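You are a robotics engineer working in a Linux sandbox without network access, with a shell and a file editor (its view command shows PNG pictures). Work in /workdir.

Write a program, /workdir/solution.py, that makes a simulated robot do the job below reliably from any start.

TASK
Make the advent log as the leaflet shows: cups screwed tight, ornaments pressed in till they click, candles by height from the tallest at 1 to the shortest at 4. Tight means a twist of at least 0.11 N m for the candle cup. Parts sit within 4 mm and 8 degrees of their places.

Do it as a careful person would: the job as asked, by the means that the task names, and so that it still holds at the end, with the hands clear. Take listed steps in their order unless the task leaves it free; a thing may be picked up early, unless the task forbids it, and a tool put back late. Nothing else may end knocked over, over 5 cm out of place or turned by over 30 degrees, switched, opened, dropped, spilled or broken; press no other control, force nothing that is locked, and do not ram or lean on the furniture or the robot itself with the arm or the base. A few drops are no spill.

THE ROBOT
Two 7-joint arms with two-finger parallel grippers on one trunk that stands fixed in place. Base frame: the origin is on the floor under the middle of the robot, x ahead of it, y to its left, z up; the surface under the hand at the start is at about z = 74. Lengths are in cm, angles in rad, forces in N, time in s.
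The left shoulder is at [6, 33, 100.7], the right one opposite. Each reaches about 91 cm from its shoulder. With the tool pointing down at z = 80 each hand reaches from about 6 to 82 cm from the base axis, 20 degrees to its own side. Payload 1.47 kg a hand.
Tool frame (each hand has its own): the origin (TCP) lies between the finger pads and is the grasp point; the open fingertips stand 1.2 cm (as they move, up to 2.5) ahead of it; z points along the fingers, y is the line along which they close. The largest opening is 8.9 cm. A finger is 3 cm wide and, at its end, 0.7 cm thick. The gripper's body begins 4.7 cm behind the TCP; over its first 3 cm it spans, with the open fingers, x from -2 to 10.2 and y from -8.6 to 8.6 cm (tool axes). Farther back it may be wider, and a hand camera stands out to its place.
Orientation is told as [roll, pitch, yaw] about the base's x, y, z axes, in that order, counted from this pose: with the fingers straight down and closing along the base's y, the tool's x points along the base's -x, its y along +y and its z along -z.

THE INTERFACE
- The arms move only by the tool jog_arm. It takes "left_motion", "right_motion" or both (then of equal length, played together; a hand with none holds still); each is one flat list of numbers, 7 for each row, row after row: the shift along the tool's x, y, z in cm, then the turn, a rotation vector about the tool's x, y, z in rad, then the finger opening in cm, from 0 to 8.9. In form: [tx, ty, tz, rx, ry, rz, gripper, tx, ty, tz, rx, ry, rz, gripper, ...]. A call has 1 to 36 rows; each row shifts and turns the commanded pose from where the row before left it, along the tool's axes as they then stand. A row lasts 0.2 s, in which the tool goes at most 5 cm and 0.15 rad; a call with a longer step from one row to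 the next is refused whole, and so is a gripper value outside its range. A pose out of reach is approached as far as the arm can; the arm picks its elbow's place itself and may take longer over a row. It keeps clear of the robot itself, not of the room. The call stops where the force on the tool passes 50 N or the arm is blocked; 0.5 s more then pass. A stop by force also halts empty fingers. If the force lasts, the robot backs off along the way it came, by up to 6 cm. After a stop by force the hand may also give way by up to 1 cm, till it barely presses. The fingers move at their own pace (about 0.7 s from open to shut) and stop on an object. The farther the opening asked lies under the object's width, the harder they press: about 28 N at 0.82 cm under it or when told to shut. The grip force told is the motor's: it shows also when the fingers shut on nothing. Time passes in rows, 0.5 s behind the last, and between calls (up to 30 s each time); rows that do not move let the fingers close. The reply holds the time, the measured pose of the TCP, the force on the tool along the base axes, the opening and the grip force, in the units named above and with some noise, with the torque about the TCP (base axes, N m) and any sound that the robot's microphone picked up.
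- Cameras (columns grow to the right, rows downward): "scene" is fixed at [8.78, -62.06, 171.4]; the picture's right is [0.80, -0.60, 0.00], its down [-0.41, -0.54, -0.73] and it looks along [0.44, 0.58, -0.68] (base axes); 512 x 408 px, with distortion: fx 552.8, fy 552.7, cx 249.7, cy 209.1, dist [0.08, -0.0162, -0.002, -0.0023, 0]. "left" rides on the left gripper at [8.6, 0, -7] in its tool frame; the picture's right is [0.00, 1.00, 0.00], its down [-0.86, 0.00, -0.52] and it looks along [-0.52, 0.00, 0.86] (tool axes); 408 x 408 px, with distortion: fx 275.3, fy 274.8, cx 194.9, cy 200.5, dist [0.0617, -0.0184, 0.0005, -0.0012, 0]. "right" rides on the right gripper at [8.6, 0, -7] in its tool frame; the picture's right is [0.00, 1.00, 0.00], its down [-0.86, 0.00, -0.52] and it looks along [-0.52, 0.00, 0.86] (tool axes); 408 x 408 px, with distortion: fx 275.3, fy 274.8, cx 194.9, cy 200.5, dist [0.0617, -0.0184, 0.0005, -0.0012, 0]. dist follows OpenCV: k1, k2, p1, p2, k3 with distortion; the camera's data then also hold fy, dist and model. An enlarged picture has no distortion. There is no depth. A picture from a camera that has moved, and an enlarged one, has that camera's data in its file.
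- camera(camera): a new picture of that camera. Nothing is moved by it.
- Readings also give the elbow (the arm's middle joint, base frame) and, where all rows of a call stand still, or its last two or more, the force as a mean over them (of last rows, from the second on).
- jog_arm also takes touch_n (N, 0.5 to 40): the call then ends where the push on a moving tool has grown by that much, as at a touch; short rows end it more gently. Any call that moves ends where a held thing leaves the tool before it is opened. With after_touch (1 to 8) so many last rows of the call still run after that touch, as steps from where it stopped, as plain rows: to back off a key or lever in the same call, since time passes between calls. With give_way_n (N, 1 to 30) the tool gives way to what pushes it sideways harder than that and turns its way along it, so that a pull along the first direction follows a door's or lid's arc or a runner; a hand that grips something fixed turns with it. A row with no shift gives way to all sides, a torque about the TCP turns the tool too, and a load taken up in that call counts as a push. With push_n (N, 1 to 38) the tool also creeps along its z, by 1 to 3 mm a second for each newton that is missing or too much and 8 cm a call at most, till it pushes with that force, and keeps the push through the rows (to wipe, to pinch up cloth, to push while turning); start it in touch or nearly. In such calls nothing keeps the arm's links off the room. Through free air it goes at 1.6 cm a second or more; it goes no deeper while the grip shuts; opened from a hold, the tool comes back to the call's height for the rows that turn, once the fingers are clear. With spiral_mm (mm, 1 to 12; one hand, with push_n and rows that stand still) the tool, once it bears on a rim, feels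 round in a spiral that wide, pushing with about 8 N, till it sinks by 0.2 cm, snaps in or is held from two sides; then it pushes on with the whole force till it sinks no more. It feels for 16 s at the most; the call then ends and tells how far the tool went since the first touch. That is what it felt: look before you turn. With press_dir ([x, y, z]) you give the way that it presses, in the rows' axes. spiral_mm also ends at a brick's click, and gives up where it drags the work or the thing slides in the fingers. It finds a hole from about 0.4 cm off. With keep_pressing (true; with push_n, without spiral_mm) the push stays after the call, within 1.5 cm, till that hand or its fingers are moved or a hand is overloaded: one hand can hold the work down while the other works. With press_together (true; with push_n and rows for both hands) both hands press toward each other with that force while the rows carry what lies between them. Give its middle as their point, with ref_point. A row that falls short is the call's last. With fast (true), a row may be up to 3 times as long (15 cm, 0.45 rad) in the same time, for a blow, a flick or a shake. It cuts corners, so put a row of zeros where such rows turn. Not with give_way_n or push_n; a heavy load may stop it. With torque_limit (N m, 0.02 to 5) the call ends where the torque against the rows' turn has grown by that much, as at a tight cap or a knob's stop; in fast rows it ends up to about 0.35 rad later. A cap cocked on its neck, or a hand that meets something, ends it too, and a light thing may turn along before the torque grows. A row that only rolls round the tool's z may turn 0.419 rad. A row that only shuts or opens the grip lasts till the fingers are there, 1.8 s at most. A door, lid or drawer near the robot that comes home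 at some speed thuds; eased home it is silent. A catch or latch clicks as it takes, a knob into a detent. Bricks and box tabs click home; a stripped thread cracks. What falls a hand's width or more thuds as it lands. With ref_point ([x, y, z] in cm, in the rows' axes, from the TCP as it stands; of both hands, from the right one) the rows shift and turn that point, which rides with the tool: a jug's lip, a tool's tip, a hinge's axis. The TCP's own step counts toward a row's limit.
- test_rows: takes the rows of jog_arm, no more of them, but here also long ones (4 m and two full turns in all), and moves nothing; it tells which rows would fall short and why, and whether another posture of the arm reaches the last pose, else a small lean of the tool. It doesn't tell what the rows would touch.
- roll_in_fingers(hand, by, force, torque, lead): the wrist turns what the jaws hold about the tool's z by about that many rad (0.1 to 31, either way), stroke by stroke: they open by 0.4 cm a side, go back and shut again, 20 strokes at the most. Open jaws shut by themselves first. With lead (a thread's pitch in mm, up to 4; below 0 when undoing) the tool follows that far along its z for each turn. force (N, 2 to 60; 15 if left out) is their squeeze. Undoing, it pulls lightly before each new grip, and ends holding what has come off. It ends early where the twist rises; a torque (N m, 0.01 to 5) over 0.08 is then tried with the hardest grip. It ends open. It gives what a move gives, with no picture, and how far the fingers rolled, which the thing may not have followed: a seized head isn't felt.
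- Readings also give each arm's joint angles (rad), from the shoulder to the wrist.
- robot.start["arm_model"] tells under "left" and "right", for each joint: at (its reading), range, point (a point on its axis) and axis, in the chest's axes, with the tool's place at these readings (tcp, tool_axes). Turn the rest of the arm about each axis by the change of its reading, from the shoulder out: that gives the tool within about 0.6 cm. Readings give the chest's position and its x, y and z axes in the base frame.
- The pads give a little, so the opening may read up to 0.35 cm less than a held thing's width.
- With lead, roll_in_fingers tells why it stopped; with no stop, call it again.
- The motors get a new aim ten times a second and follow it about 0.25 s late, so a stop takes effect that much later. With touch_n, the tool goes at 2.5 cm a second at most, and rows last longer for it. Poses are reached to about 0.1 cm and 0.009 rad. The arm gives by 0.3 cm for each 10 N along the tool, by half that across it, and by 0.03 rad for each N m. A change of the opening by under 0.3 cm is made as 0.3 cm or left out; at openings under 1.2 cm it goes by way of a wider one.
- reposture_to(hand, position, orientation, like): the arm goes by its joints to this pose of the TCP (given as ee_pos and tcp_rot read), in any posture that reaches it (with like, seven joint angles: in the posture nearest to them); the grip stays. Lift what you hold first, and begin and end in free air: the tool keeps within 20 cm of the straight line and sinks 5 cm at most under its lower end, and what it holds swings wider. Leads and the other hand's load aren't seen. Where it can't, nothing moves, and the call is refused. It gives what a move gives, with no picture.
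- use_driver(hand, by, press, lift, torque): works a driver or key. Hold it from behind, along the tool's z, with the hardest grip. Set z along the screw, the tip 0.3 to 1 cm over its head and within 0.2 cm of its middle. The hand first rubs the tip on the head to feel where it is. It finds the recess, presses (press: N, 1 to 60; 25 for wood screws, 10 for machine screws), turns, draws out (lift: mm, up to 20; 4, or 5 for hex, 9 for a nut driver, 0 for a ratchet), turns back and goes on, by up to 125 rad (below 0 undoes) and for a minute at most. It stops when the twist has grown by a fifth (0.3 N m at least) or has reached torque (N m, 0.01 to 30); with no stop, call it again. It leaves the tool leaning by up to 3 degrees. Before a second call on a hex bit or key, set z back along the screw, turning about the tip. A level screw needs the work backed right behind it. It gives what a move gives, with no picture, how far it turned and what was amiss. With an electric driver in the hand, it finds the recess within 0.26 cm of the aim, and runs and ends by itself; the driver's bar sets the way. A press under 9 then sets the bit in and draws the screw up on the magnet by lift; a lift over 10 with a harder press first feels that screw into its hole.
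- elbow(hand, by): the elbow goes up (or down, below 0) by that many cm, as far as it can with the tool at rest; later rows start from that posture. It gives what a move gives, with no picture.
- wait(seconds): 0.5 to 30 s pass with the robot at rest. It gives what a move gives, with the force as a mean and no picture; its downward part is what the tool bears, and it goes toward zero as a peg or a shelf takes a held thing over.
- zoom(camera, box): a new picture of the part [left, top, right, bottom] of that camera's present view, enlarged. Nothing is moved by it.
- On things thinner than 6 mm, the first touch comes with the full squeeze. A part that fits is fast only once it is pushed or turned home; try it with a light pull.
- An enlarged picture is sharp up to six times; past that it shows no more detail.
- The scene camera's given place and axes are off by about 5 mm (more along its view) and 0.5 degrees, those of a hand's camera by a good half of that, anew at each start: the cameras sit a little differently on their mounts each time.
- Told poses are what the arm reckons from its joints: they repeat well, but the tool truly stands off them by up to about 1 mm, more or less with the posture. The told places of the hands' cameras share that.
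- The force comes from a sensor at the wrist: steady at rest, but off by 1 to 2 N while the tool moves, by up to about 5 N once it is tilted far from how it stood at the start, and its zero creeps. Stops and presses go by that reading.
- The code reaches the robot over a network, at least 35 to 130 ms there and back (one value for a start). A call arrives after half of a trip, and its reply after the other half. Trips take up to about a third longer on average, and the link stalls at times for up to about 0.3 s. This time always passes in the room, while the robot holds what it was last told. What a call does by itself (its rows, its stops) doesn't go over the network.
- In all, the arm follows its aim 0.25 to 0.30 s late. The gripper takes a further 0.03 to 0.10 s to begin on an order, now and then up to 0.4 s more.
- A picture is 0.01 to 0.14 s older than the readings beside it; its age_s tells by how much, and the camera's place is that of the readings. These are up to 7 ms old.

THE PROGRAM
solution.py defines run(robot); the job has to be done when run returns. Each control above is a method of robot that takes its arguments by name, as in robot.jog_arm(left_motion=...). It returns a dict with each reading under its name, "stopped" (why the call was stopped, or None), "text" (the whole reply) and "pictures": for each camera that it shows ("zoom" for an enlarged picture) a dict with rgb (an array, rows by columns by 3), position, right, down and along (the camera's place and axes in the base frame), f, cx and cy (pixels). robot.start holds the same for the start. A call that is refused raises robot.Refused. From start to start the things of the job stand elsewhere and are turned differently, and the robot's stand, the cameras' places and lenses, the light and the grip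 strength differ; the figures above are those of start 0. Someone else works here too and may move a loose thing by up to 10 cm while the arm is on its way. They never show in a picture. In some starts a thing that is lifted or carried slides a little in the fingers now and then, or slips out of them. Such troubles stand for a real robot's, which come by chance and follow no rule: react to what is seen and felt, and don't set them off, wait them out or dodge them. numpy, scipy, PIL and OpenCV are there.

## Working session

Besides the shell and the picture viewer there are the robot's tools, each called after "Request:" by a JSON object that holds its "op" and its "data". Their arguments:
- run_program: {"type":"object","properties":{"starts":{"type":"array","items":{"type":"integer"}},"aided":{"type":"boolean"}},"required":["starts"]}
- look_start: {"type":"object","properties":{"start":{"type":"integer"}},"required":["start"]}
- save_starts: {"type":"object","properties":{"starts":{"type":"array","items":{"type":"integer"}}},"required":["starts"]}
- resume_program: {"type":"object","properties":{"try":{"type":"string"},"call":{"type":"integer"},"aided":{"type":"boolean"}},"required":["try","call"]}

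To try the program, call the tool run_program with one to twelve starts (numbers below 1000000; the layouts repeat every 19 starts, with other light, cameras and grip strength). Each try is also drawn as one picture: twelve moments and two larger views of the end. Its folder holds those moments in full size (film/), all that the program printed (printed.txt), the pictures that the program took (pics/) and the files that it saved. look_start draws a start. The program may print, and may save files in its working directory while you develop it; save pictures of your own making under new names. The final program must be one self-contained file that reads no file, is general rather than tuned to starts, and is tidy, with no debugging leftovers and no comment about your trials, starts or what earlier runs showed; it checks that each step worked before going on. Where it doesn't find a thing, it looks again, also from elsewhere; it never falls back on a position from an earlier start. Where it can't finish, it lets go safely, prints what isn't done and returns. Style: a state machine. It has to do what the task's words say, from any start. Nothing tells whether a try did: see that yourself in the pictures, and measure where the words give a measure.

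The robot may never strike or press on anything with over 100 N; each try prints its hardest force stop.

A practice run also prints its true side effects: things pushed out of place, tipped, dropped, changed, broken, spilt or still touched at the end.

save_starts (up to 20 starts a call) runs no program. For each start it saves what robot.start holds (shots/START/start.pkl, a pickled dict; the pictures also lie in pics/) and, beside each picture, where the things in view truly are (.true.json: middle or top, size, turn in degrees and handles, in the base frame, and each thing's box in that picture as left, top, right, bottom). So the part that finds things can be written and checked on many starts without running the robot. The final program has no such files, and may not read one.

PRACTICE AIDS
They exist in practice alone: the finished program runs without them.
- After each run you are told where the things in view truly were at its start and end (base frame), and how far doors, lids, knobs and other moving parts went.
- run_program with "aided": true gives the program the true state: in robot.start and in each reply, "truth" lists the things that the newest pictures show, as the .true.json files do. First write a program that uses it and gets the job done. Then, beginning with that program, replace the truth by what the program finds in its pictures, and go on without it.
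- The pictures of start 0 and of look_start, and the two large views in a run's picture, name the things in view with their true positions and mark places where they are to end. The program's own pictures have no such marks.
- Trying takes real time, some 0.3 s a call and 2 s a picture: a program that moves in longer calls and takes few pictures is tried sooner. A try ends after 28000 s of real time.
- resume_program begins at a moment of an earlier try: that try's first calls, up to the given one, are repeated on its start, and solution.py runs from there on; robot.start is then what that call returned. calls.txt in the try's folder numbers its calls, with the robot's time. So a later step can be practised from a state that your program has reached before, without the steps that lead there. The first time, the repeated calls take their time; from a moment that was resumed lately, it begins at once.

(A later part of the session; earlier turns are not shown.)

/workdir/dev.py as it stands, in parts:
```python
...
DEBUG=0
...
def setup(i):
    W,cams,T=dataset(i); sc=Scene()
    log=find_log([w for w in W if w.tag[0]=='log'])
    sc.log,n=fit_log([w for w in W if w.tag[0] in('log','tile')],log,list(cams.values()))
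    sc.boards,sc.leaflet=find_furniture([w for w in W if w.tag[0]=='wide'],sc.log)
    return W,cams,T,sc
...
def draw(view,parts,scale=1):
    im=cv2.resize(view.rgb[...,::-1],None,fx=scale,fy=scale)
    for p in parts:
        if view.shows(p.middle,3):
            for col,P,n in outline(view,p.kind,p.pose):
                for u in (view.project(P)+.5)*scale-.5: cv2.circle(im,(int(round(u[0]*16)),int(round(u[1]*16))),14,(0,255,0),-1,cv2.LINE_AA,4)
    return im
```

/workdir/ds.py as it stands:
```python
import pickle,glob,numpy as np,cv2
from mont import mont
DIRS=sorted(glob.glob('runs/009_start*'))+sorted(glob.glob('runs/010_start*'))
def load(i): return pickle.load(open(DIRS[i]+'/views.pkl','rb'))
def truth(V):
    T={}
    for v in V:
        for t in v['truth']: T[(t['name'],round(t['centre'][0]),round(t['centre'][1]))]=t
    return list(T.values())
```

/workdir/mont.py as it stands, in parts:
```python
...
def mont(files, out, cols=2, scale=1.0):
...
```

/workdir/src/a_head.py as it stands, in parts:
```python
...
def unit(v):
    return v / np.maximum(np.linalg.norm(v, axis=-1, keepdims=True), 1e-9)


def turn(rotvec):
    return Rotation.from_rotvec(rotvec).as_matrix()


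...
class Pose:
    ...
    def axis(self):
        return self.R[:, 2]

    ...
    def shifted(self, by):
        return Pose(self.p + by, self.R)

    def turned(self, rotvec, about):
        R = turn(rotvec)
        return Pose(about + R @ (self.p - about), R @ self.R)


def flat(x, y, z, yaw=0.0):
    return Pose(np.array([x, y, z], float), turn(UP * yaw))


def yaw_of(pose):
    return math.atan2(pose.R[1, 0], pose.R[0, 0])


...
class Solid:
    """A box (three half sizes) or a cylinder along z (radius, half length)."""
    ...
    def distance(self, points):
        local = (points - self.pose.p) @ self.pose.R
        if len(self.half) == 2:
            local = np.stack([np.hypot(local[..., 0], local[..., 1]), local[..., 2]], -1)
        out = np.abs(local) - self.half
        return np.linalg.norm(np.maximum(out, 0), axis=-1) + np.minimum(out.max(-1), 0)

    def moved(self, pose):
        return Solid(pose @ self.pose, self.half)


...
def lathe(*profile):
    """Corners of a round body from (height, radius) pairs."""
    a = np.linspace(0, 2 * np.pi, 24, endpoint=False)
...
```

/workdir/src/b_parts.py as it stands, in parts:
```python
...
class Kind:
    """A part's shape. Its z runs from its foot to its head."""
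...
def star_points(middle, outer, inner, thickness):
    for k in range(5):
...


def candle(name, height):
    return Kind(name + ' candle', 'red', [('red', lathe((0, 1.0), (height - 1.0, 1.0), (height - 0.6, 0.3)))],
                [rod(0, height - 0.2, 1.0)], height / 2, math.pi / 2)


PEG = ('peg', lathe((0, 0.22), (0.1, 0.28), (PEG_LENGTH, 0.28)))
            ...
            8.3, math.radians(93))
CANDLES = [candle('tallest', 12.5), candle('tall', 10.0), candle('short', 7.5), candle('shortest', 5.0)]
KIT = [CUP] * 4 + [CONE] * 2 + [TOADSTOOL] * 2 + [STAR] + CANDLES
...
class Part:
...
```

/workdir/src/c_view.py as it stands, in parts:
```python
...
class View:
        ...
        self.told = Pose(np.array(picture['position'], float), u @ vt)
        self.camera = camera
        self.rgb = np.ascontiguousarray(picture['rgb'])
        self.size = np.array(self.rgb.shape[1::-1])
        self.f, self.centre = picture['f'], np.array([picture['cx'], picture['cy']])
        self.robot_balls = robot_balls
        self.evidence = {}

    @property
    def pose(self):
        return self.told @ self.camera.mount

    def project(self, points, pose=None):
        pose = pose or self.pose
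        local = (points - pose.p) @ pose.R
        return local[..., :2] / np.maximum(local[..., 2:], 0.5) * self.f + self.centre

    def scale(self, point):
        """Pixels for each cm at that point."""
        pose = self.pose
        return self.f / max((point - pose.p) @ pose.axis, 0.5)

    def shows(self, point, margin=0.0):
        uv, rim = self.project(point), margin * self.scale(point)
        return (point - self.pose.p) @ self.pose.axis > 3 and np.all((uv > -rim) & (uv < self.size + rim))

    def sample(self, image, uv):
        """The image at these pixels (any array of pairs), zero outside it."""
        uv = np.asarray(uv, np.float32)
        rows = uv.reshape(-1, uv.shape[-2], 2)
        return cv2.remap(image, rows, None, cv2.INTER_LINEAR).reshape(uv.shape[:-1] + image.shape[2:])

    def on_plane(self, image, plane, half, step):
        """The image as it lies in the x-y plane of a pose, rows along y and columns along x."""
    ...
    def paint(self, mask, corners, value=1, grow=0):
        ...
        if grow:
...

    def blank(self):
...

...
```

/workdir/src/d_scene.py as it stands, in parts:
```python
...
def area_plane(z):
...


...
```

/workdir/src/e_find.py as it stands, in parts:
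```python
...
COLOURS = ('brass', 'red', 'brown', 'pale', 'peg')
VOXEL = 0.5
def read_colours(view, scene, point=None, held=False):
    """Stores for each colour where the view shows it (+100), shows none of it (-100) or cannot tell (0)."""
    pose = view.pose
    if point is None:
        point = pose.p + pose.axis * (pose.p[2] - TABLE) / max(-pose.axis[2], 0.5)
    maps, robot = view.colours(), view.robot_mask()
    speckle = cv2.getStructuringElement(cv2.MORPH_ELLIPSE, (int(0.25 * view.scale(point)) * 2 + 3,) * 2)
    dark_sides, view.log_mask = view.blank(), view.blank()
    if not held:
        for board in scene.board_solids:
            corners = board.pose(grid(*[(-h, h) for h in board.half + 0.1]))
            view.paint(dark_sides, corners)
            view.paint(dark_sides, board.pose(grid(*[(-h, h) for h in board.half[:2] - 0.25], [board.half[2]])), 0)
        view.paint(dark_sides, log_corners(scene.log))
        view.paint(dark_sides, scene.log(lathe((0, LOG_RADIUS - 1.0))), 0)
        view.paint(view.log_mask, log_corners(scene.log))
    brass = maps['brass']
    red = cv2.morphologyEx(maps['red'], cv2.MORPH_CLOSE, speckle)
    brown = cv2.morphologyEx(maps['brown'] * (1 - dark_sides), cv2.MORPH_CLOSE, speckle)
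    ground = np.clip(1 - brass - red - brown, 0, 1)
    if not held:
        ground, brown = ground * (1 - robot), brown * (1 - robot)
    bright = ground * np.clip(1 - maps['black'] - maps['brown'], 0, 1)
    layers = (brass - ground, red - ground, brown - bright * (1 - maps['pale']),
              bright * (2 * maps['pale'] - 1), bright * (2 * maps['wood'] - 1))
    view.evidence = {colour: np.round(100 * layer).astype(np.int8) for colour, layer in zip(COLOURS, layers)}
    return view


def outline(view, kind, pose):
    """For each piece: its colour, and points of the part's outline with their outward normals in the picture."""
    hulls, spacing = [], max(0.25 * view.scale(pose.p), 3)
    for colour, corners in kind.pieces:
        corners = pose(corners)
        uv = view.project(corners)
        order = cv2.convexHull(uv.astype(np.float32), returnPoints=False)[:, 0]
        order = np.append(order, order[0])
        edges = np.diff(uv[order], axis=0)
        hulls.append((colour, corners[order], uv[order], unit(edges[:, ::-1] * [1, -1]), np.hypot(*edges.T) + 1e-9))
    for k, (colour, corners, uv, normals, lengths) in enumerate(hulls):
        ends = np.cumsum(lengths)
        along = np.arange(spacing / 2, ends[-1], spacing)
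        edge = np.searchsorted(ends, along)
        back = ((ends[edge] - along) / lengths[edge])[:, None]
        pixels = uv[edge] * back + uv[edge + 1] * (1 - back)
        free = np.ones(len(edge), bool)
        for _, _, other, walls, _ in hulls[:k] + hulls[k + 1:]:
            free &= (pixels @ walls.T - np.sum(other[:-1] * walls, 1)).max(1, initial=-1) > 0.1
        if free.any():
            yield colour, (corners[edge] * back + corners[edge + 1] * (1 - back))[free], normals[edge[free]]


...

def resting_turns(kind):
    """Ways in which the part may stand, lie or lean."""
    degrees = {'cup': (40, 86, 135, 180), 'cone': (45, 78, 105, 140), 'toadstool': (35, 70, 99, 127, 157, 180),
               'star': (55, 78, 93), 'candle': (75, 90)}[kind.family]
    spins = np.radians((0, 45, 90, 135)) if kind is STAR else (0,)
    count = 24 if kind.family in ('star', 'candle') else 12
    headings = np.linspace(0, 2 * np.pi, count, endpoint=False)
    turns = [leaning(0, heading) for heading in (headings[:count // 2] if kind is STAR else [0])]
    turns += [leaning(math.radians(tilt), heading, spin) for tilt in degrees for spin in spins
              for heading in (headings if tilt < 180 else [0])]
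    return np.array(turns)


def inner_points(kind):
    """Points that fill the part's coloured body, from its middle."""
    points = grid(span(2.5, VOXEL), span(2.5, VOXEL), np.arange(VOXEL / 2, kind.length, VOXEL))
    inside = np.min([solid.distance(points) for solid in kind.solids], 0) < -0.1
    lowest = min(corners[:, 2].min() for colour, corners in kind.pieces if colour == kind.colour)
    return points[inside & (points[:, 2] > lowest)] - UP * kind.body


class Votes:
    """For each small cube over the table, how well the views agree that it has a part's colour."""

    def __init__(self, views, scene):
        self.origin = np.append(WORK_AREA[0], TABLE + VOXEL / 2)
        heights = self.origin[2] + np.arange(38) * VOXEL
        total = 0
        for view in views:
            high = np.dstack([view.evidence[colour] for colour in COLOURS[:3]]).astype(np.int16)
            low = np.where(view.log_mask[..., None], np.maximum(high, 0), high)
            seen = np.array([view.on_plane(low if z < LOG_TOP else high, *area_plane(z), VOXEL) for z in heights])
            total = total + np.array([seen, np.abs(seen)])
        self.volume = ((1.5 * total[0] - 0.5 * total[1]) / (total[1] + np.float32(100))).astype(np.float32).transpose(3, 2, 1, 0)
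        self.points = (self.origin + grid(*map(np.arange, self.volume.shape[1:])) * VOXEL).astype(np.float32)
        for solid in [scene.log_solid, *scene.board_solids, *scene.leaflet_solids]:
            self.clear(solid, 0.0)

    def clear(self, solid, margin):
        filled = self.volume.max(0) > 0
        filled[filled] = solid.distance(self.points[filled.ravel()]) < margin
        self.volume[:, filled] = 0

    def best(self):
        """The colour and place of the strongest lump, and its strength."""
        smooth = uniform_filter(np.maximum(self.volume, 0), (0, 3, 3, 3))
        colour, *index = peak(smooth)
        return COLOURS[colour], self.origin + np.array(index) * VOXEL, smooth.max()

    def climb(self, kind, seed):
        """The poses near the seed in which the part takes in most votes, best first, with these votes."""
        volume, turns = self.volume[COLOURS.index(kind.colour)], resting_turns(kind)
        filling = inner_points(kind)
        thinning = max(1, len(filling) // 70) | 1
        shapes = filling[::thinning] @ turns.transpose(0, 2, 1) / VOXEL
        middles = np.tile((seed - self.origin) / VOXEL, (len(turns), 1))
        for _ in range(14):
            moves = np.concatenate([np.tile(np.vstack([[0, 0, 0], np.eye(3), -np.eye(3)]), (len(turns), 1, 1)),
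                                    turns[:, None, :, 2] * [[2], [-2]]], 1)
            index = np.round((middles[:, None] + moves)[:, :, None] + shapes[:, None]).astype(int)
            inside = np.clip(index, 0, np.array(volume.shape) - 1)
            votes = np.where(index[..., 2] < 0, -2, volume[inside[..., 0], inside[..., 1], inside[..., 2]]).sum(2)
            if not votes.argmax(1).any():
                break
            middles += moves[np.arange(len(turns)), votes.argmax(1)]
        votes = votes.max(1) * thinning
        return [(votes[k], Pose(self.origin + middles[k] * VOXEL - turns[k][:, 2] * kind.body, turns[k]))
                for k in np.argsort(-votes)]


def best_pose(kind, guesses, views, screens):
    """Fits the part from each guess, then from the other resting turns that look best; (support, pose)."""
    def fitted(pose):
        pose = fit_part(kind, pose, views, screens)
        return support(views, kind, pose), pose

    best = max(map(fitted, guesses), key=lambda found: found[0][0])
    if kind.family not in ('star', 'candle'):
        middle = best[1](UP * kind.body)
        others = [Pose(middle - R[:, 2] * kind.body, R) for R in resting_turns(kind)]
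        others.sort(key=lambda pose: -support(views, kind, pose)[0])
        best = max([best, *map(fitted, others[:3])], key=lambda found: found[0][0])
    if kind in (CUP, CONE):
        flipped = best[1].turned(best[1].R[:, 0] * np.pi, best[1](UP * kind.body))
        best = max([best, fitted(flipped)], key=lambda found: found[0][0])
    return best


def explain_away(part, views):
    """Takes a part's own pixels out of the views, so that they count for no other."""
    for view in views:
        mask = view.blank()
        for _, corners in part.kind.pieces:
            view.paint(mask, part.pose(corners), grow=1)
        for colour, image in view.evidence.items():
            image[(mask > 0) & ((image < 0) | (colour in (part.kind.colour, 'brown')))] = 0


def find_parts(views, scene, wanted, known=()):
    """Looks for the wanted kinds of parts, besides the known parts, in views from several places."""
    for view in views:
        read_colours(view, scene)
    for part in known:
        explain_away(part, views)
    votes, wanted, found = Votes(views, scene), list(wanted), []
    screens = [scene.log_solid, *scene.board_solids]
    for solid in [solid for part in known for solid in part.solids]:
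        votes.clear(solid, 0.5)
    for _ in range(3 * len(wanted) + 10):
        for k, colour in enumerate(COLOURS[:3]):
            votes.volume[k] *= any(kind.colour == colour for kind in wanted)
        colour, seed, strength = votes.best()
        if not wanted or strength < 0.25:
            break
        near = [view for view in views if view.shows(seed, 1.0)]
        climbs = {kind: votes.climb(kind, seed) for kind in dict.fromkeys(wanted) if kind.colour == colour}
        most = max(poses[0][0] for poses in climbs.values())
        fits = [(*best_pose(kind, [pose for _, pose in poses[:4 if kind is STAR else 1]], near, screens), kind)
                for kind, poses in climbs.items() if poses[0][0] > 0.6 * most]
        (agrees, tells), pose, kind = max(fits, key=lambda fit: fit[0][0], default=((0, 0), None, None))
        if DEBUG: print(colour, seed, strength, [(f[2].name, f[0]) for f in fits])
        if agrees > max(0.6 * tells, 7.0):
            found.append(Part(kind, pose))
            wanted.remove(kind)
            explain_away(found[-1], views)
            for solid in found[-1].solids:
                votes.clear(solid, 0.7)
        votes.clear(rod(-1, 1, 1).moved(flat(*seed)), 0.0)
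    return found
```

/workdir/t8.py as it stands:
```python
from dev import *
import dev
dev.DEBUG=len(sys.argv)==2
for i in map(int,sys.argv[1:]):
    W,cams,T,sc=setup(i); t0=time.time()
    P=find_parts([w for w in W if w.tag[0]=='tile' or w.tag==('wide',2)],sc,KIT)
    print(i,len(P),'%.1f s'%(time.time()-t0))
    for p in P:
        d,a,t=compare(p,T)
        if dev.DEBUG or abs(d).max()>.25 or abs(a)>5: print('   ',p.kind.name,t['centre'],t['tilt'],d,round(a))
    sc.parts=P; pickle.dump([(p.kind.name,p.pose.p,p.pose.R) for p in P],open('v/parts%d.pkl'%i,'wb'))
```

View /workdir/v/a.png

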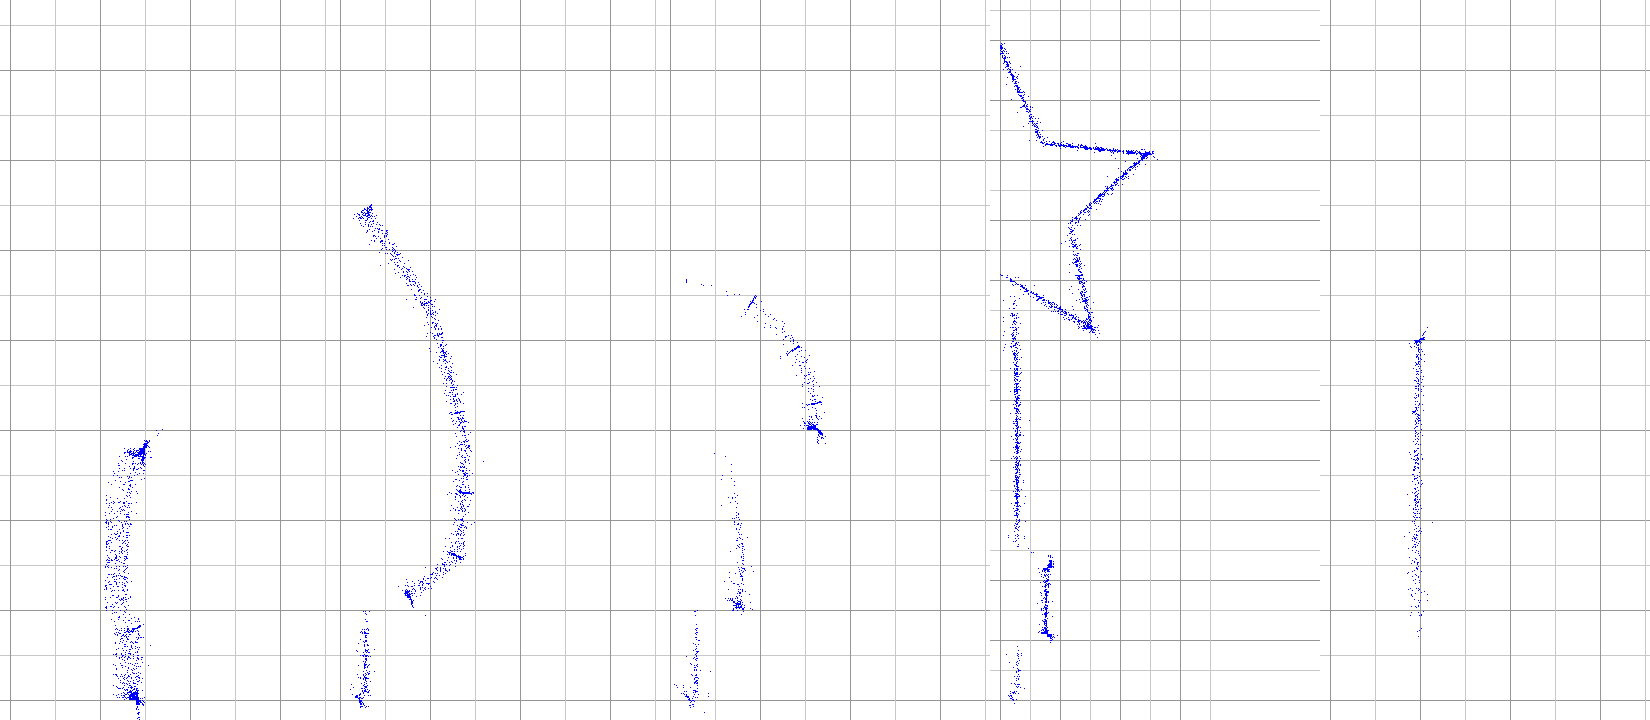

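View /workdir/v/b.png

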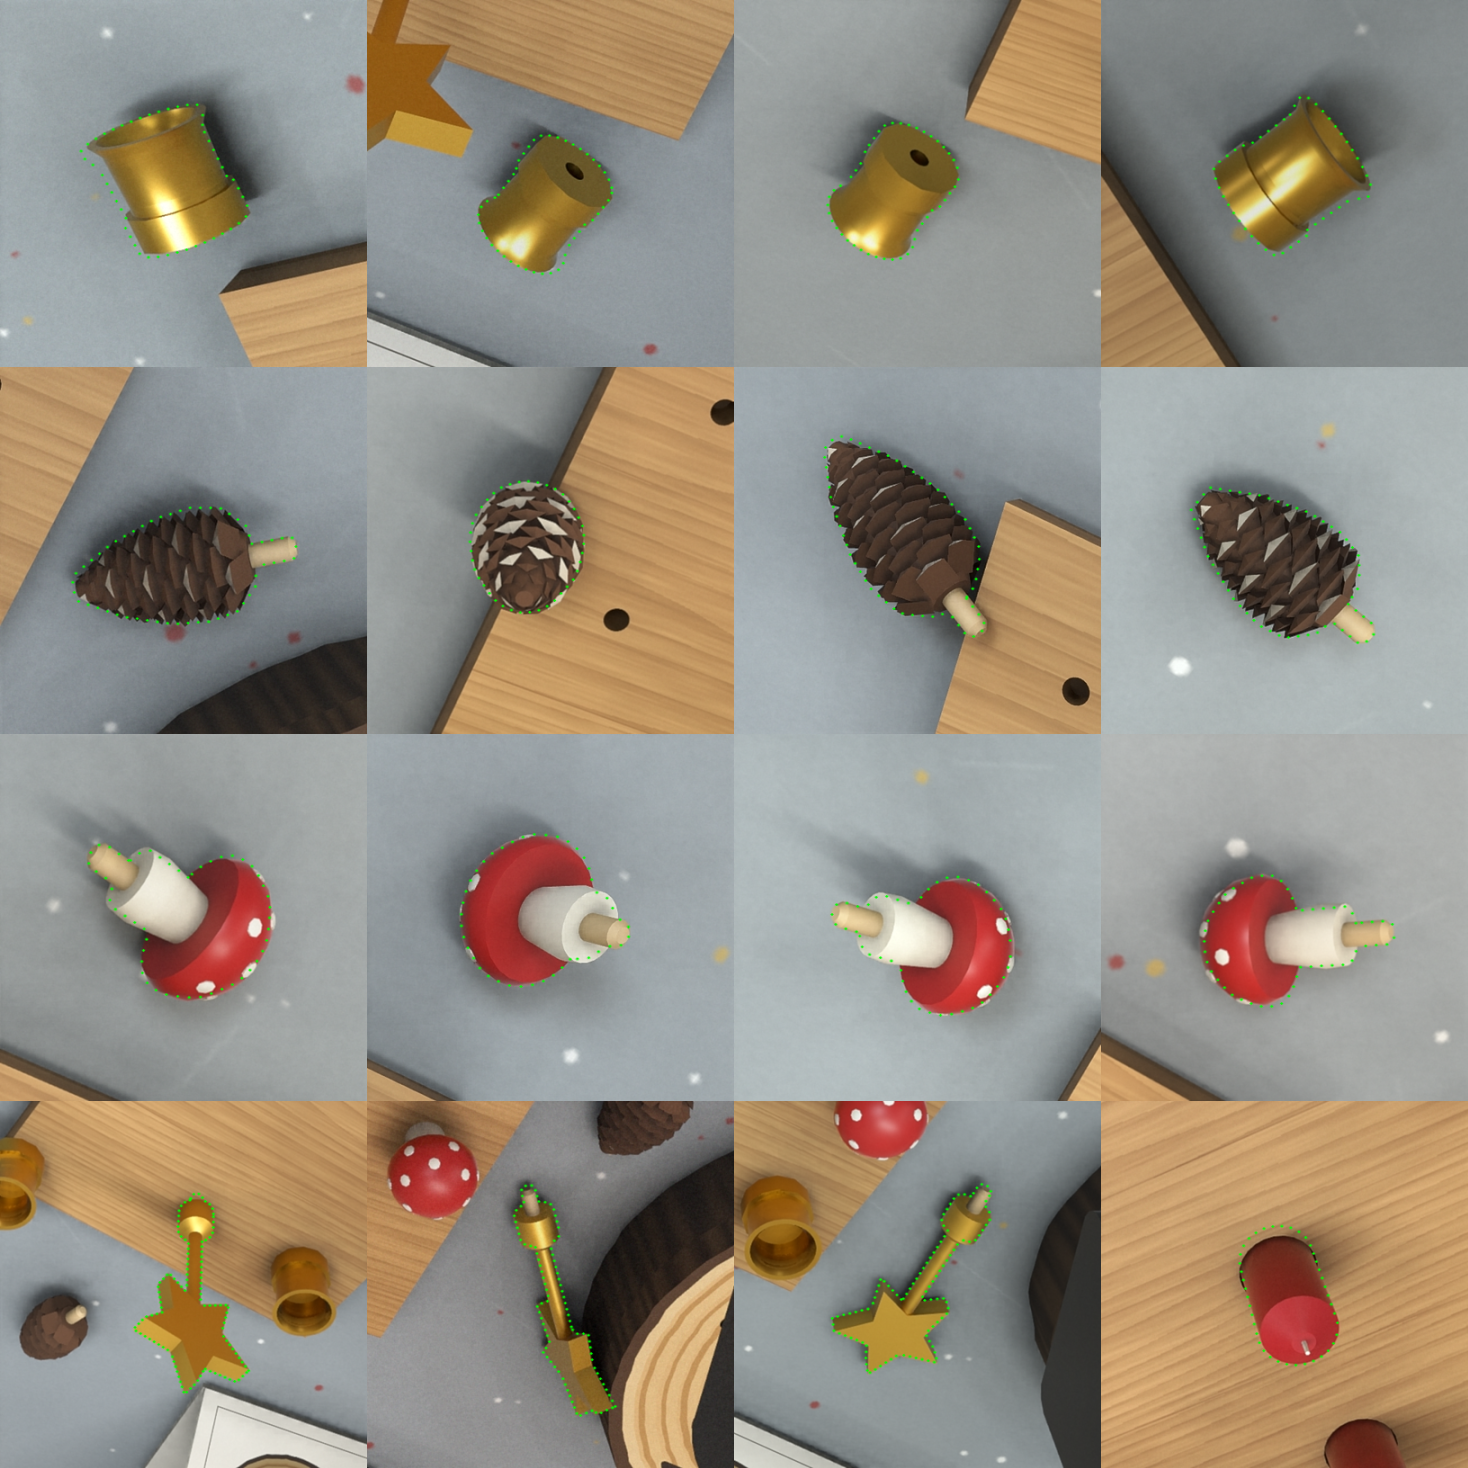

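```bash
cd /workdir; python3 - <<'E'
s=open('src/b_parts.py').read()
a=s.index("PEG = ("); b=s.index("CANDLES = ")
s=s[:a]+'''PEG = ('peg', lathe((0, 0.2), (0.12, 0.28), (PEG_LENGTH, 0.28)))
CUP = Kind('cup', 'brass',
           [('brass', lathe((0, 1.33), (0.8, 1.33))), ('brass', lathe((0.8, 1.19), (2.4, 1.2))),
            ('brass', lathe((2.4, 1.2), (2.74, 1.46), (2.8, 1.46)))],
           [rod(0, 2.4, 1.35), rod(2.4, 2.8, 1.5)], 1.4, math.radians(86))
CONE = Kind('cone', 'brown',
            [PEG, ('brown', lathe((1.15, 0.75), (1.6, 1.3), (2.3, 1.41), (3.2, 1.32), (4.4, 0.96), (5.47, 0.28)))],
            [rod(0, 1.1, 0.3), rod(1.1, 4.0, 1.45), rod(4.0, 5.5, 1.0)], 3.0, math.radians(105))
TOADSTOOL = Kind('toadstool', 'red',
                 [PEG, ('pale', lathe((1.1, 0.77), (1.6, 0.8), (3.05, 0.58))),
                  ('red', lathe((3.05, 1.63), (3.4, 1.6), (3.95, 1.37), (4.45, 0.88), (4.7, 0.25)))],
                 [rod(0, 1.1, 0.3), rod(1.1, 3.0, 0.8), rod(3.0, 4.0, 1.65), rod(4.0, 4.7, 1.2)], 3.7,
                 math.radians(99))
STAR = Kind('star', 'brass',
            [PEG, ('brass', lathe((1.1, 0.77), (2.25, 0.77), (2.6, 0.28))), ('brass', lathe((2.6, 0.27), (7.5, 0.27))),
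             *star_points(8.33, 2.56, 1.17, 0.78)],
            [rod(0, 7.5, 0.3), rod(1.1, 2.4, 0.8), Solid(Pose(8.33 * UP, turn([np.pi / 2, 0, 0])), (2.5, 0.4))],
            8.33, math.radians(93))
'''+s[b:]
s=s.replace("lathe((0, 1.0), (height - 1.0, 1.0), (height - 0.6, 0.3))","lathe((0, 0.98), (height - 0.92, 0.98), (height - 0.5, 0.3))")
open('src/b_parts.py','w').write(s)

s=open('src/d_scene.py').read()
s+='''
    @property
    def platforms(self):
        return [self.log_solid, *self.board_solids]

    def floor_under(self, point):
        """The height of the table, a board or the log at that place."""
        tops = [solid.pose.p[2] + solid.half[-1] for solid in self.platforms
                if solid.distance(np.append(point[:2], solid.pose.p[2])) < 0]
        return max(tops, default=TABLE)
'''
open('src/d_scene.py','w').write(s)

s=open('src/e_find.py').read()
s=s.replace("bright * (2 * maps['pale'] - 1), bright","bright * (2 * maps['pale'] + maps['wood'] - 1), bright")
a=s.index("def outline("); b=s.index("def resting_turns")
s=s[:a]+'''def visible_pieces(kind, pose, scene):
    """The part's pieces in the room, less what is sunk in a hole; scene is None for a part in the air."""
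    sunk = scene.floor_under(pose.p) - pose.p[2] if scene and pose.axis[2] > 0.95 else 0.0
    sunk = sunk if sunk < 1.6 else 0.0
    return [(colour, pose(np.maximum(corners, [-9, -9, sunk]))) for colour, corners in kind.pieces
            if corners[:, 2].max() > sunk + 0.3]


def outline(view, pieces):
    """For each piece: its colour, and points of the part's outline with their outward normals in the picture."""
    hulls, spacing, eye = [], max(0.25 * view.scale(pieces[0][1][0]), 3), view.pose
    for colour, corners in pieces:
        uv = view.project(corners, eye)
        order = cv2.convexHull(uv.astype(np.float32), returnPoints=False)[:, 0]
        order = np.append(order, order[0])
        edges = np.diff(uv[order], axis=0)
        hulls.append((colour, corners[order], uv[order], unit(edges[:, ::-1] * [1, -1]), np.hypot(*edges.T) + 1e-9))
    for k, (colour, corners, uv, normals, lengths) in enumerate(hulls):
        ends = np.cumsum(lengths)
        along = np.arange(spacing / 2, ends[-1], spacing)
        edge = np.searchsorted(ends, along)
        back = ((ends[edge] - along) / lengths[edge])[:, None]
        pixels = uv[edge] * back + uv[edge + 1] * (1 - back)
        free = np.ones(len(edge), bool)
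        for _, _, other, walls, _ in hulls[:k] + hulls[k + 1:]:
            free &= (pixels @ walls.T - np.sum(other[:-1] * walls, 1)).max(1, initial=-1) > 0.1
        if free.any():
            yield colour, (corners[edge] * back + corners[edge + 1] * (1 - back))[free], normals[edge[free]]


def hidden_by(platforms, points, eye):
    """Which points lie behind the top of a board or of the log."""
    hidden = np.zeros(len(points), bool)
    for solid in platforms:
        below = solid.pose.p[2] + solid.half[-1] - points[:, 2]
        if below.max() > 0.01:
            crossing = points + (eye - points) * (below / (eye[2] - points[:, 2]))[:, None]
            hidden |= (below > 0.01) & (solid.distance(crossing) < 0.15)
    return hidden


def edge_misses(view, pieces, reach, platforms):
    """Outline points, the direction in space in which each is measured, its miss in cm and its weight."""
    eye, scale = view.pose, view.scale(pieces[0][1][0])
    step = max(reach * scale / 8, 0.6)
    steps = np.arange(-11, 12) * step
    edges = list(outline(view, pieces))
    if not edges:
        return np.zeros((0, 8))
    profiles = np.vstack([view.sample(view.evidence[colour], view.project(points, eye)[:, None]
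                                      + steps[:, None] * normals[:, None], 128) for colour, points, normals in edges])
    points, normals = (np.vstack([edge[k] for edge in edges]) for k in (1, 2))
    sums = np.cumsum(profiles - 128.0, 1) / 300
    inside, outside = sums[:, 3:-3] - sums[:, :-6], sums[:, 6:] - sums[:, 3:-3]
    contrast, each = inside - outside, np.arange(len(points))
    best = np.argmax(contrast[:, 1:-1] - 0.03 * abs(np.arange(-7, 8)), 1) + 1
    a, b, c = (contrast[each, best + k] for k in (-1, 0, 1))
    miss = (best - 7.5 + np.clip((c - a) / (2 * np.maximum(2 * b - a - c, 0.05)), -1, 1)) * step
    weight = np.clip(np.minimum(inside[each, best], -outside[each, best]), 0, 1) * ~hidden_by(platforms, points, eye.p)
    ways = np.c_[normals, -np.sum(normals * (view.project(points, eye) - view.centre), 1) / view.f] @ eye.R.T
    return np.c_[points, ways, miss * ((points - eye.p) @ eye.axis) / view.f, weight / (0.03 + 1 / scale) ** 2]


FREE, UPRIGHT = np.array([20, 20, 20, 40, 40, 40.0]), np.array([20, 20, 1e9, 1e9, 1e9, 40])


def fit_part(kind, pose, views, scene, stiffness=FREE, reaches=(0.7, 0.7, 0.5, 0.4, 0.3, 0.2, 0.2)):
    """Moves the pose till the part's outline lies on the colour edges of all views."""
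    platforms = scene.platforms if scene else []
    for reach in reaches:
        pieces = visible_pieces(kind, pose, scene)
        rows = np.vstack([edge_misses(view, pieces, reach, platforms) for view in views])
        middle, miss = pose(UP * kind.body), rows[:, 6]
        J = np.c_[rows[:, 3:6], np.cross(rows[:, :3] - middle, rows[:, 3:6])]
        x = np.zeros(6)
        for softness in (1.0, 0.4, 0.25):
            weight = rows[:, 7] / (1 + ((miss - J @ x) / (softness * reach)) ** 2)
            x = np.linalg.solve(J.T @ (J * weight[:, None]) + np.diag(stiffness), J.T @ (weight * miss))
        pose = pose.turned(x[3:], middle).shifted(x[:3])
    return pose


def support(views, kind, pose, scene):
    """Over all views, in cm2: the part's area that shows its colours less what shows none; the area that tells."""
    middle, pieces = pose(UP * kind.body), visible_pieces(kind, pose, scene)
    total = np.zeros(2)
    for view in views:
        labels, eye = view.blank(), view.pose
        for colour, corners in pieces if (eye.p - middle) @ pose.axis > 0 else pieces[::-1]:
            view.paint(labels, corners, COLOURS.index(colour) + 1)
        x, y, w, h = cv2.boundingRect(labels)
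        window = np.s_[y:y + h, x:x + w]
        for colour, share in ((kind.colour, 1.0), ('pale', 0.4)):
            seen = (view.evidence[colour][window] - 128.0) * (labels[window] == COLOURS.index(colour) + 1) / 100
            if middle[2] < LOG_TOP:
                seen = np.maximum(seen, view.log_mask[window] - 1.0)
            total += np.array([seen.sum(), np.abs(seen).sum()]) * share / view.scale(middle) ** 2
    return total


def plausibility(kind, pose, scene):
    """1 for a part that rests on something, less for one that floats or is sunk into something."""
    corners = np.vstack([corners for _, corners in visible_pieces(kind, pose, scene)])
    gap = min(corners[:, 2].min() - TABLE, *(solid.distance(corners).min() for solid in scene.platforms))
    return 1 / (1 + max(abs(gap) - 0.35, 0))


def stood_up(kind, pose, scene):
    """The pose made exactly upright, with its foot at the likeliest height; None if it leans too far."""
    if pose.axis[2] < math.cos(math.radians(15)):
        return None
    middle = pose(UP * kind.body)
    floor = scene.floor_under(middle)
    depths = {'cup': [0], 'candle': [0, 1.2]}.get(kind.family, [PEG_LENGTH])
    foot = min((floor - depth for depth in depths), key=lambda z: abs(z + kind.body - middle[2]))
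    if foot < TABLE - 0.1 or abs(foot + kind.body - middle[2]) > 0.6:
        return None
    return flat(*middle[:2], foot, yaw_of(pose))


def settle(kind, pose, views, scene):
    """Fits a part at rest; gives its support, weighed by how plausible the pose is, and the pose."""
    pose = fit_part(kind, pose, views, scene)
    found = support(views, kind, pose, scene) * [plausibility(kind, pose, scene), 1], pose
    upright = stood_up(kind, pose, scene)
    if upright:
        upright = fit_part(kind, upright, views, scene, UPRIGHT, (0.4, 0.3, 0.2))
        standing = support(views, kind, upright, scene) * [1.05, 1]
        if standing[0] > found[0][0]:
            return standing, upright
    return found


'''+s[b:]
a=s.index("def best_pose("); b=s.index("def explain_away")
s=s[:a]+'''def best_pose(kind, guesses, views, scene):
    """Fits the part from each guess, then from the other resting turns that look best; (support, pose)."""
    def best_of(poses, *earlier):
        return max([*earlier, *(settle(kind, pose, views, scene) for pose in poses)], key=lambda fit: fit[0][0])

    best = best_of(guesses)
    if kind.family not in ('star', 'candle'):
        middle = best[1](UP * kind.body)
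        upright, *others = [Pose(middle - R[:, 2] * kind.body, R) for R in resting_turns(kind)]
        others.sort(key=lambda pose: -support(views, kind, pose, scene)[0] * plausibility(kind, pose, scene))
        best = best_of([upright, *others[:3]], best)
    if kind in (CUP, CONE):
        best = best_of([best[1].turned(best[1].R[:, 0] * np.pi, best[1](UP * kind.body))], best)
    return best


'''+s[b:]
s=s.replace("np.round(100 * layer).astype(np.int8)","(100 * layer + 128.5).astype(np.uint8)").replace("(+100), shows none of it (-100) or cannot tell (0)","(228), shows none of it (28) or cannot tell (128)")
s=s.replace("image[(mask > 0) & ((image < 0) | (colour in (part.kind.colour, 'brown')))] = 0","image[(mask > 0) & ((image < 128) | (colour in (part.kind.colour, 'brown')))] = 128")
s=s.replace("for colour in COLOURS[:3]]).astype(np.int16)","for colour in COLOURS[:3]]).astype(np.int16) - 128")
s=s.replace("    screens = [scene.log_solid, *scene.board_solids]\n","").replace("near, screens), kind)","near, scene), kind)")
s=s.replace("[scene.log_solid, *scene.board_solids, *scene.leaflet_solids]","scene.platforms + scene.leaflet_solids")
open('src/e_find.py','w').write(s)
s=open('src/c_view.py').read()
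s=s.replace('''def sample(self, image, uv):
        """The image at these pixels (any array of pairs), zero outside it."""
        uv = np.asarray(uv, np.float32)
        rows = uv.reshape(-1, uv.shape[-2], 2)
        return cv2.remap(image, rows, None, cv2.INTER_LINEAR).reshape(uv.shape[:-1] + image.shape[2:])''','''def sample(self, image, uv, outside):
        """The image at a table of pixels."""
        return cv2.remap(image, np.clip(uv, -9, 9999).astype(np.float32), None, cv2.INTER_LINEAR, borderValue=outside)''')
open('src/c_view.py','w').write(s)
s=open('dev.py').read()
s=s.replace("outline(view,p.kind,p.pose)","outline(view,visible_pieces(p.kind,p.pose,None))")
open('dev.py','w').write(s)
E
(python3 t8.py 0 1 2 3 4 5 6 7 8 > v/o1.txt &  python3 t8.py 9 10 11 12 13 14 15 16 17 18 > v/o2.txt; wait); cat v/o1.txt v/o2.txt
```

```text
0 13 6.8 s
    short candle [76.9, 33.9, 77.7] 0 [-0.037  0.126  0.536] 2
1 13 6.8 s
2 13 6.0 s
3 13 6.5 s
    tallest candle [67.3, 17.0, 80.6] 0 [0.022 0.076 1.   ] 0
    cup [68.3, -43.8, 75.4] 86 [ 0.026 -0.139 -0.021] -7
4 13 7.3 s
    short candle [75.3, 35.9, 78.1] 0 [-0.263 -0.041  1.268] 2
5 13 5.7 s
    cup [74.1, -21.3, 75.4] 86 [ 0.137  0.035 -0.114] -5
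    cone [47.2, -21.1, 75.4] 88 [ 0.     0.082 -0.302] -4
    tallest candle [67.3, 22.0, 80.6] 0 [0.058 0.066 1.   ] 0
6 13 6.2 s
    cup [77.7, -25.3, 75.4] 0 [-0.036  0.005 -0.172] 6
    tallest candle [70.8, 19.1, 80.6] 0 [ 0.019 -0.023  1.   ] 0
    cone [78.2, -30.0, 75.5] 106 [ 0.076  0.088 -0.558] 2
    cone [83.0, -43.2, 75.5] 106 [ 0.234 -0.141 -0.318] 3
7 13 5.5 s
    toadstool [50.5, -16.3, 76.8] 0 [ 0.172 -0.092  0.103] 7
8 13 5.8 s
9 13 6.3 s
    cup [53.1, 26.2, 75.4] 86 [-0.106  0.01   0.006] -6
10 13 5.8 s
    toadstool [58.9, -29.3, 76.8] 0 [-0.04  -0.185  0.194] 15
11 12 14.5 s
    cup [66.1, -16.7, 77.0] 0 [ 3.017  8.56  -2.61 ] 14
12 13 6.6 s
13 13 8.3 s
    cup [72.8, -27.4, 77.0] 0 [12.147  2.649 -1.881] 8
    toadstool [50.4, -24.2, 75.8] 99 [ 0.038  0.141 -0.305] 2
    cone [66.4, -27.9, 77.2] 0 [ 0.053  0.11  -0.267] 2
14 13 6.2 s
    cup [75.1, -21.0, 75.4] 89 [ 0.088  0.061 -0.199] -6
    toadstool [49.8, -25.6, 75.7] 99 [-0.014  0.095  0.062] 6
15 13 6.8 s
    cup [69.7, -18.8, 77.0] 0 [ 4.135 -0.043 -2.625] 17
    toadstool [53.9, -31.9, 76.8] 0 [ 0.185 -0.208  0.162] 16
    tallest candle [67.3, 22.0, 80.6] 0 [ 0.177 -0.081  0.511] 1
    short candle [72.3, 32.3, 77.7] 0 [ 0.292 -0.149 -0.2  ] 0
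16 13 8.1 s
    tallest candle [67.6, 20.3, 80.6] 0 [ 0.067 -0.045  1.   ] 0
17 13 6.7 s
18 13 6.4 s
    tallest candle [68.4, 24.5, 80.6] 0 [0.153 0.074 1.   ] 0
```

```bash
cd /workdir; python3 - <<'E'
s=open('src/e_find.py').read()
a=s.index("def stood_up("); b=s.index("def resting_turns")
s=s[:a]+'''def fit_lying(kind, pose, views, scene):
    """Fits a part in any pose; gives its support, weighed by how plausible the pose is, and the pose."""
    pose = fit_part(kind, pose, views, scene)
    return support(views, kind, pose, scene) * [plausibility(kind, pose, scene), 1], pose


def fit_standing(kind, pose, views, scene):
    """The same for each way in which the part could stand upright there, on something or in a hole."""
    middle = pose(UP * kind.body)
    floor = scene.floor_under(middle)
    for depth in {'cup': [0], 'candle': [0, 1.2]}.get(kind.family, [PEG_LENGTH]):
        if floor - depth >= TABLE and abs(floor - depth + kind.body - middle[2]) < 1.8:
            fitted = fit_part(kind, flat(*middle[:2], floor - depth, yaw_of(pose)), views, scene, UPRIGHT)
            yield support(views, kind, fitted, scene) * [1.08 if depth else 1.05, 1], fitted


'''+s[b:]
a=s.index("def best_pose("); b=s.index("def explain_away")
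s=s[:a]+'''def best_pose(kind, guesses, views, scene):
    """Fits the part from each guess, then from the other resting turns that look best; (support, pose)."""
    def best():
        return max(fits, key=lambda fit: fit[0][0])

    fits = [fit_lying(kind, pose, views, scene) for pose in guesses]
    if kind.family not in ('star', 'candle'):
        middle = best()[1](UP * kind.body)
        others = [Pose(middle - R[:, 2] * kind.body, R) for R in resting_turns(kind)]
        others.sort(key=lambda pose: -support(views, kind, pose, scene)[0] * plausibility(kind, pose, scene))
        fits += [fit_lying(kind, pose, views, scene) for pose in others[:3]]
    pose = best()[1]
    if kind is not STAR and kind is not TOADSTOOL and abs(pose.axis[2]) < 0.9:
        fits.append(fit_lying(kind, pose.turned(pose.R[:, 0] * np.pi, pose(UP * kind.body)), views, scene))
    fits += fit_standing(kind, pose, views, scene)
    return best()


'''+s[b:]
s=s.replace('''        x = np.zeros(6)
        for softness in (1.0, 0.4, 0.25):
            weight = rows[:, 7] / (1 + ((miss - J @ x) / (softness * reach)) ** 2)
''','''        x = np.zeros(6)
        for softness in (1.0, 0.4, 0.25):
            weight = rows[:, 7] / (1 + ((miss - J @ x) / (softness * reach)) ** 2)
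''')
s=s.replace('''        middle, miss = pose(UP * kind.body), rows[:, 6]
''','''        middle, corners = pose(UP * kind.body), np.vstack([corners for _, corners in pieces])
        lowest = corners[corners[:, 2].argmin()]
        if scene and abs(gap := scene.floor_under(middle) + 0.03 - lowest[2]) < 0.7:
            rows = np.vstack([rows, [*lowest, *UP, gap, 4000]])
        miss = rows[:, 6]
''')
open('src/e_find.py','w').write(s)
E
python3 t8.py 11 | head -24;python3 t8.py 13 | head -16
```

```text
brass [69.   -7.5  74.25] 0.8333333 [('cup', array([25.939, 45.108]))]
brass [70.5  -8.   74.25] 0.81657314 [('cup', array([28.053, 45.159]))]
brass [55.   25.5  76.25] 0.8 [('cup', array([34.261, 34.972]))]
brass [ 66.   -16.5   77.25] 0.7998803 [('cup', array([40.065, 39.244]))]
brown [ 53.   -16.5   76.75] 0.7831981 [('cone', array([21.772, 27.3  ]))]
red [ 59.5  -17.    77.25] 0.76023775 [('toadstool', array([21.958, 23.049])), ('shortest candle', array([15.859, 18.635]))]
red [58.5  28.   78.25] 0.7594412 [('toadstool', array([ 9.739, 17.813])), ('shortest candle', array([14.58 , 16.854]))]
red [ 53.5  -29.    77.75] 0.7541655 [('toadstool', array([19.97 , 23.543])), ('short candle', array([10.001, 22.909]))]
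brass [55.   33.5  76.25] 0.75 [('cup', array([24.398, 27.845]))]
brass [ 74.   -28.    74.25] 0.74780786 []
brass [ 73.5  -27.5   75.75] 0.7352574 []
red [65.5  23.   76.25] 0.67190444 [('tallest candle', array([14.709, 28.695])), ('tall candle', array([22.302, 23.163])), ('short candle', array([18.319, 19.488]))]
red [64.   35.   80.25] 0.66780454 [('tallest candle', array([-0.202, 21.002])), ('short candle', array([12.546, 12.135]))]
red [65.   29.   84.75] 0.6666667 [('tallest candle', array([21.288, 21.403]))]
brown [ 60.   -29.    76.25] 0.6660785 [('cone', array([12.053, 12.605]))]
brass [ 65.5  -18.    79.75] 0.6540279 []
brass [ 74.   -28.    77.25] 0.6381009 []
brass [ 75.   -27.5   75.75] 0.6047353 []
brass [63.5  -9.   74.75] 0.58812875 [('star', array([0.145, 1.103]))]
brass [ 75.5  -28.    74.25] 0.5697935 []
brass [ 73.   -28.5   78.75] 0.51854503 []
brass [ 68.5  -10.5   77.75] 0.50689775 [('star', array([-0.804, 11.921]))]
brass [51.5  28.5  87.75] 0.5 []
brass [ 61.5  -20.5   83.75] 0.49860615 []
brass [54.   19.   75.75] 0.79966044 [('cup', array([30.372, 36.84 ]))]
brown [ 59.   -16.    77.25] 0.79870105 [('cone', array([25.006, 31.56 ]))]
red [ 60.   -28.5   77.75] 0.75 [('toadstool', array([20.108, 22.292])), ('short candle', array([12.147, 19.206])), ('shortest candle', array([12.553, 18.275]))]
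red [72.5  21.   79.25] 0.7405669 [('tallest candle', array([24.287, 42.229])), ('tall candle', array([32.266, 33.737])), ('short candle', array([26.093, 27.93 ]))]
red [72.5  27.   81.75] 0.7121609 [('tallest candle', array([27.435, 28.561]))]
brass [ 86.5  -23.5   74.25] 0.69268376 [('cup', array([14.766, 18.248]))]
red [ 50.5  -22.5   75.25] 0.68268096 [('toadstool', array([13.833, 19.269]))]
red [65.5  27.   77.75] 0.6782789 [('short candle', array([ 1.272, 17.202])), ('shortest candle', array([9.933, 9.979]))]
brass [ 72.   -28.    79.25] 0.6666667 [('cup', array([17.829, 18.254]))]
red [77.5  37.   74.25] 0.6666667 [('short candle', array([9.272, 9.766]))]
brown [ 66.5  -28.    76.25] 0.66641617 [('cone', array([11.972, 13.324]))]
brass [63.   39.5  74.25] 0.66641474 [('cup', array([13.144, 15.591]))]
brass [ 68.   -22.    78.25] 0.61199296 []
brass [ 68.   -21.5   76.75] 0.6018338 []
brass [ 83.   -25.5   77.75] 0.5676493 [('star', array([-2.297,  8.75 ]))]
brass [ 80.5  -27.    74.25] 0.5021787 [('star', array([ 3.674, 14.662]))]
```

```bash
cd /workdir; python3 - <<'E'
s=open('src/e_find.py').read()
a=s.index("def find_parts(")
s=s[:a]+'''def find_parts(views, scene, wanted, known=()):
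    """Looks for the wanted kinds of parts, besides the known parts, in views from several places."""
    for view in views:
        read_colours(view, scene)
    for part in known:
        explain_away(part, views)
    votes, wanted, found = Votes(views, scene), list(wanted), []
    for solid in [solid for part in known for solid in part.solids]:
        votes.clear(solid, 0.5)
    for _ in range(80):
        colour, seed, strength = votes.best({kind.colour for kind in wanted})
        if strength < 0.25:
            break
        near = [view for view in views if view.shows(seed, 1.0)]
        if sum(view.sample(view.evidence[colour], view.project(seed)[None, None], 128) > 160 for view in near) >= 2:
            kinds = [kind for kind in dict.fromkeys(wanted) if kind.colour == colour]
            fits = [(*best_pose(kind, votes.climb(kind, seed), near, scene), kind) for kind in kinds]
            (agrees, tells), pose, kind = max(fits, key=lambda fit: fit[0][0])
            if DEBUG: print(colour, seed, strength, [(f[2].name, f[0]) for f in fits])
            if agrees > max(0.55 * tells, 7.0):
                found.append(Part(kind, pose))
                wanted.remove(kind)
                explain_away(found[-1], views)
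                for solid in found[-1].solids:
                    votes.clear(solid, 0.7)
        votes.clear(rod(-1, 1, 1).moved(flat(*seed)), 0.0)
    return found
'''
a=s.index("class Votes"); b=s.index("    def climb")
s=s[:a]+'''class Votes:
    """For each small cube over the table, how well the views agree that it has a part's colour."""

    def __init__(self, views, scene):
        self.origin = np.append(WORK_AREA[0], TABLE + VOXEL / 2)
        heights = self.origin[2] + np.arange(36) * VOXEL
        agree = tell = 0
        for view in views:
            high = np.dstack([view.evidence[colour] for colour in COLOURS[:3]]).astype(np.int16) - 128
            low = np.where(view.log_mask[..., None], np.maximum(high, 0), high)
            seen = np.array([view.on_plane(low if z < LOG_TOP else high, *area_plane(z), VOXEL) for z in heights])
            agree, tell = agree + seen, tell + np.abs(seen)
        self.volume = ((3 * agree - tell) / (2 * tell + np.float32(200))).transpose(3, 2, 1, 0)
        lumps = uniform_filter(np.maximum(self.volume, 0), (0, 3, 3, 3))
        self.seeds = np.argwhere(lumps > 0.25)
        self.strengths = lumps[tuple(self.seeds.T)]
        self.places = self.origin + self.seeds[:, 1:] * VOXEL
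        for solid in scene.platforms + scene.leaflet_solids:
            self.clear(solid, 0.0)

    def clear(self, solid, margin):
        gone = solid.distance(self.places) < margin
        self.strengths[gone] = 0
        self.volume[tuple(self.seeds[gone].T)] = 0

    def best(self, colours):
        """The colour and place of the strongest lump of these colours, and its strength."""
        strengths = self.strengths * np.isin(self.seeds[:, 0], [COLOURS.index(colour) for colour in colours])
        if not strengths.any():
            return None, None, 0
        k = strengths.argmax()
        return COLOURS[self.seeds[k, 0]], self.places[k], strengths[k]

'''+s[b:]
s=s.replace('''"""The poses near the seed in which the part takes in most votes, best first, with these votes."""''','''"""The poses near the seed in which the part takes in most votes."""''')
s=s.replace('''        thinning = max(1, len(filling) // 70) | 1
        shapes = filling[::thinning] @''','''        shapes = filling[::len(filling) // 70 | 1] @''')
s=s.replace('''np.where(index[..., 2] < 0, -2,''','''np.where(index[..., 2] < 0, -0.5,''')
s=s.replace('''        votes = votes.max(1) * thinning
        return [(votes[k], Pose(self.origin + middles[k] * VOXEL - turns[k][:, 2] * kind.body, turns[k]))
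                for k in np.argsort(-votes)]
''','''        return [Pose(self.origin + middles[k] * VOXEL - turns[k][:, 2] * kind.body, turns[k])
                for k in np.argsort(-votes.max(1))[:5 if kind is STAR else 1]]
''')
s=s.replace("inside = np.min([solid.distance(points) for solid in kind.solids], 0) < -0.1","inside = np.min([solid.distance(points) for solid in kind.solids], 0) < -0.15")
open('src/e_find.py','w').write(s)
E
(python3 t8.py 0 1 2 3 4 5 6 7 8 > v/o1.txt &  python3 t8.py 9 10 11 12 13 14 15 16 17 18 > v/o2.txt; wait); cat v/o1.txt v/o2.txt
```

```text
0 13 4.4 s
1 13 4.9 s
2 13 4.6 s
3 13 4.8 s
    cup [57.1, 30.1, 75.4] 86 [0.288 0.246 0.   ] -86
    cup [68.3, -43.8, 75.4] 86 [ 0.001 -0.065  0.164] -5
4 13 4.7 s
    cup [79.5, -28.6, 75.4] 86 [-0.379 -0.249  0.563] 65
5 13 4.6 s
6 12 4.2 s
    cone [78.2, -30.0, 75.5] 106 [ 5.798 16.432  0.442] -56
7 13 3.3 s
    toadstool [50.5, -16.3, 76.8] 0 [0.251 0.348 0.148] 26
8 13 3.6 s
    cup [79.4, -19.5, 75.4] 86 [-0.261 -0.318  0.639] 54
9 13 4.4 s
    cone [67.2, -8.3, 75.6] 75 [-0.101  0.139 -0.119] 6
10 13 3.8 s
11 13 3.1 s
12 13 4.6 s
    cup [70.5, -17.2, 77.0] 0 [ 0.191  1.332 -1.6  ] 0
    cone [64.7, -38.4, 75.4] 105 [-0.03   0.006  0.267] -47
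13 13 3.1 s
14 13 4.5 s
15 13 4.0 s
    short candle [72.3, 32.3, 77.7] 0 [ 0.304 -0.135 -0.2  ] 0
16 13 4.4 s
17 13 4.5 s
18 13 4.4 s
```

```bash
cd /workdir; cat > t9.py <<'E'
from dev import *
ims=[]
K={k.name:k for k in KIT}
for i,pt in eval(sys.argv[1]):
  W,cams,T,sc=setup(i)
  P=[Part(K[n],Pose(p,R)) for n,p,R in pickle.load(open('v/parts%d.pkl'%i,'rb'))]
  vs=[w for w in W if w.tag[0]=='tile' or w.tag==('wide',2)]
  k=0
  for w in vs:
    if w.shows(np.array(pt),-.5) and k<4:
        read_colours(w,sc); u=w.project(np.array(pt)); s=int(w.scale(np.array(pt))*10); k+=1
        e=np.dstack([w.evidence[c] for c in ('brown','brass','red')])
        ims+= [cv2.resize(cv2.getRectSubPix(draw(w,P,2),(2*s,2*s),tuple(2*u)),(200,200)),cv2.resize(cv2.getRectSubPix(e,(s,s),tuple(u)),(200,200))]
  ims+=[ims[-1]*0]*(8-2*k)
mont(ims,'v/a.png',8,1)
E
python3 t9.py "[(3,[57.1,30.1,75.4]),(4,[79.5,-28.6,75.4]),(6,[78.2,-30,75.5]),(12,[70.5,-17.2,77.]),(12,[64.7,-38.4,75.4]),(7,[50.5,-16.3,77.5])]"
```

```text
(no output)
```

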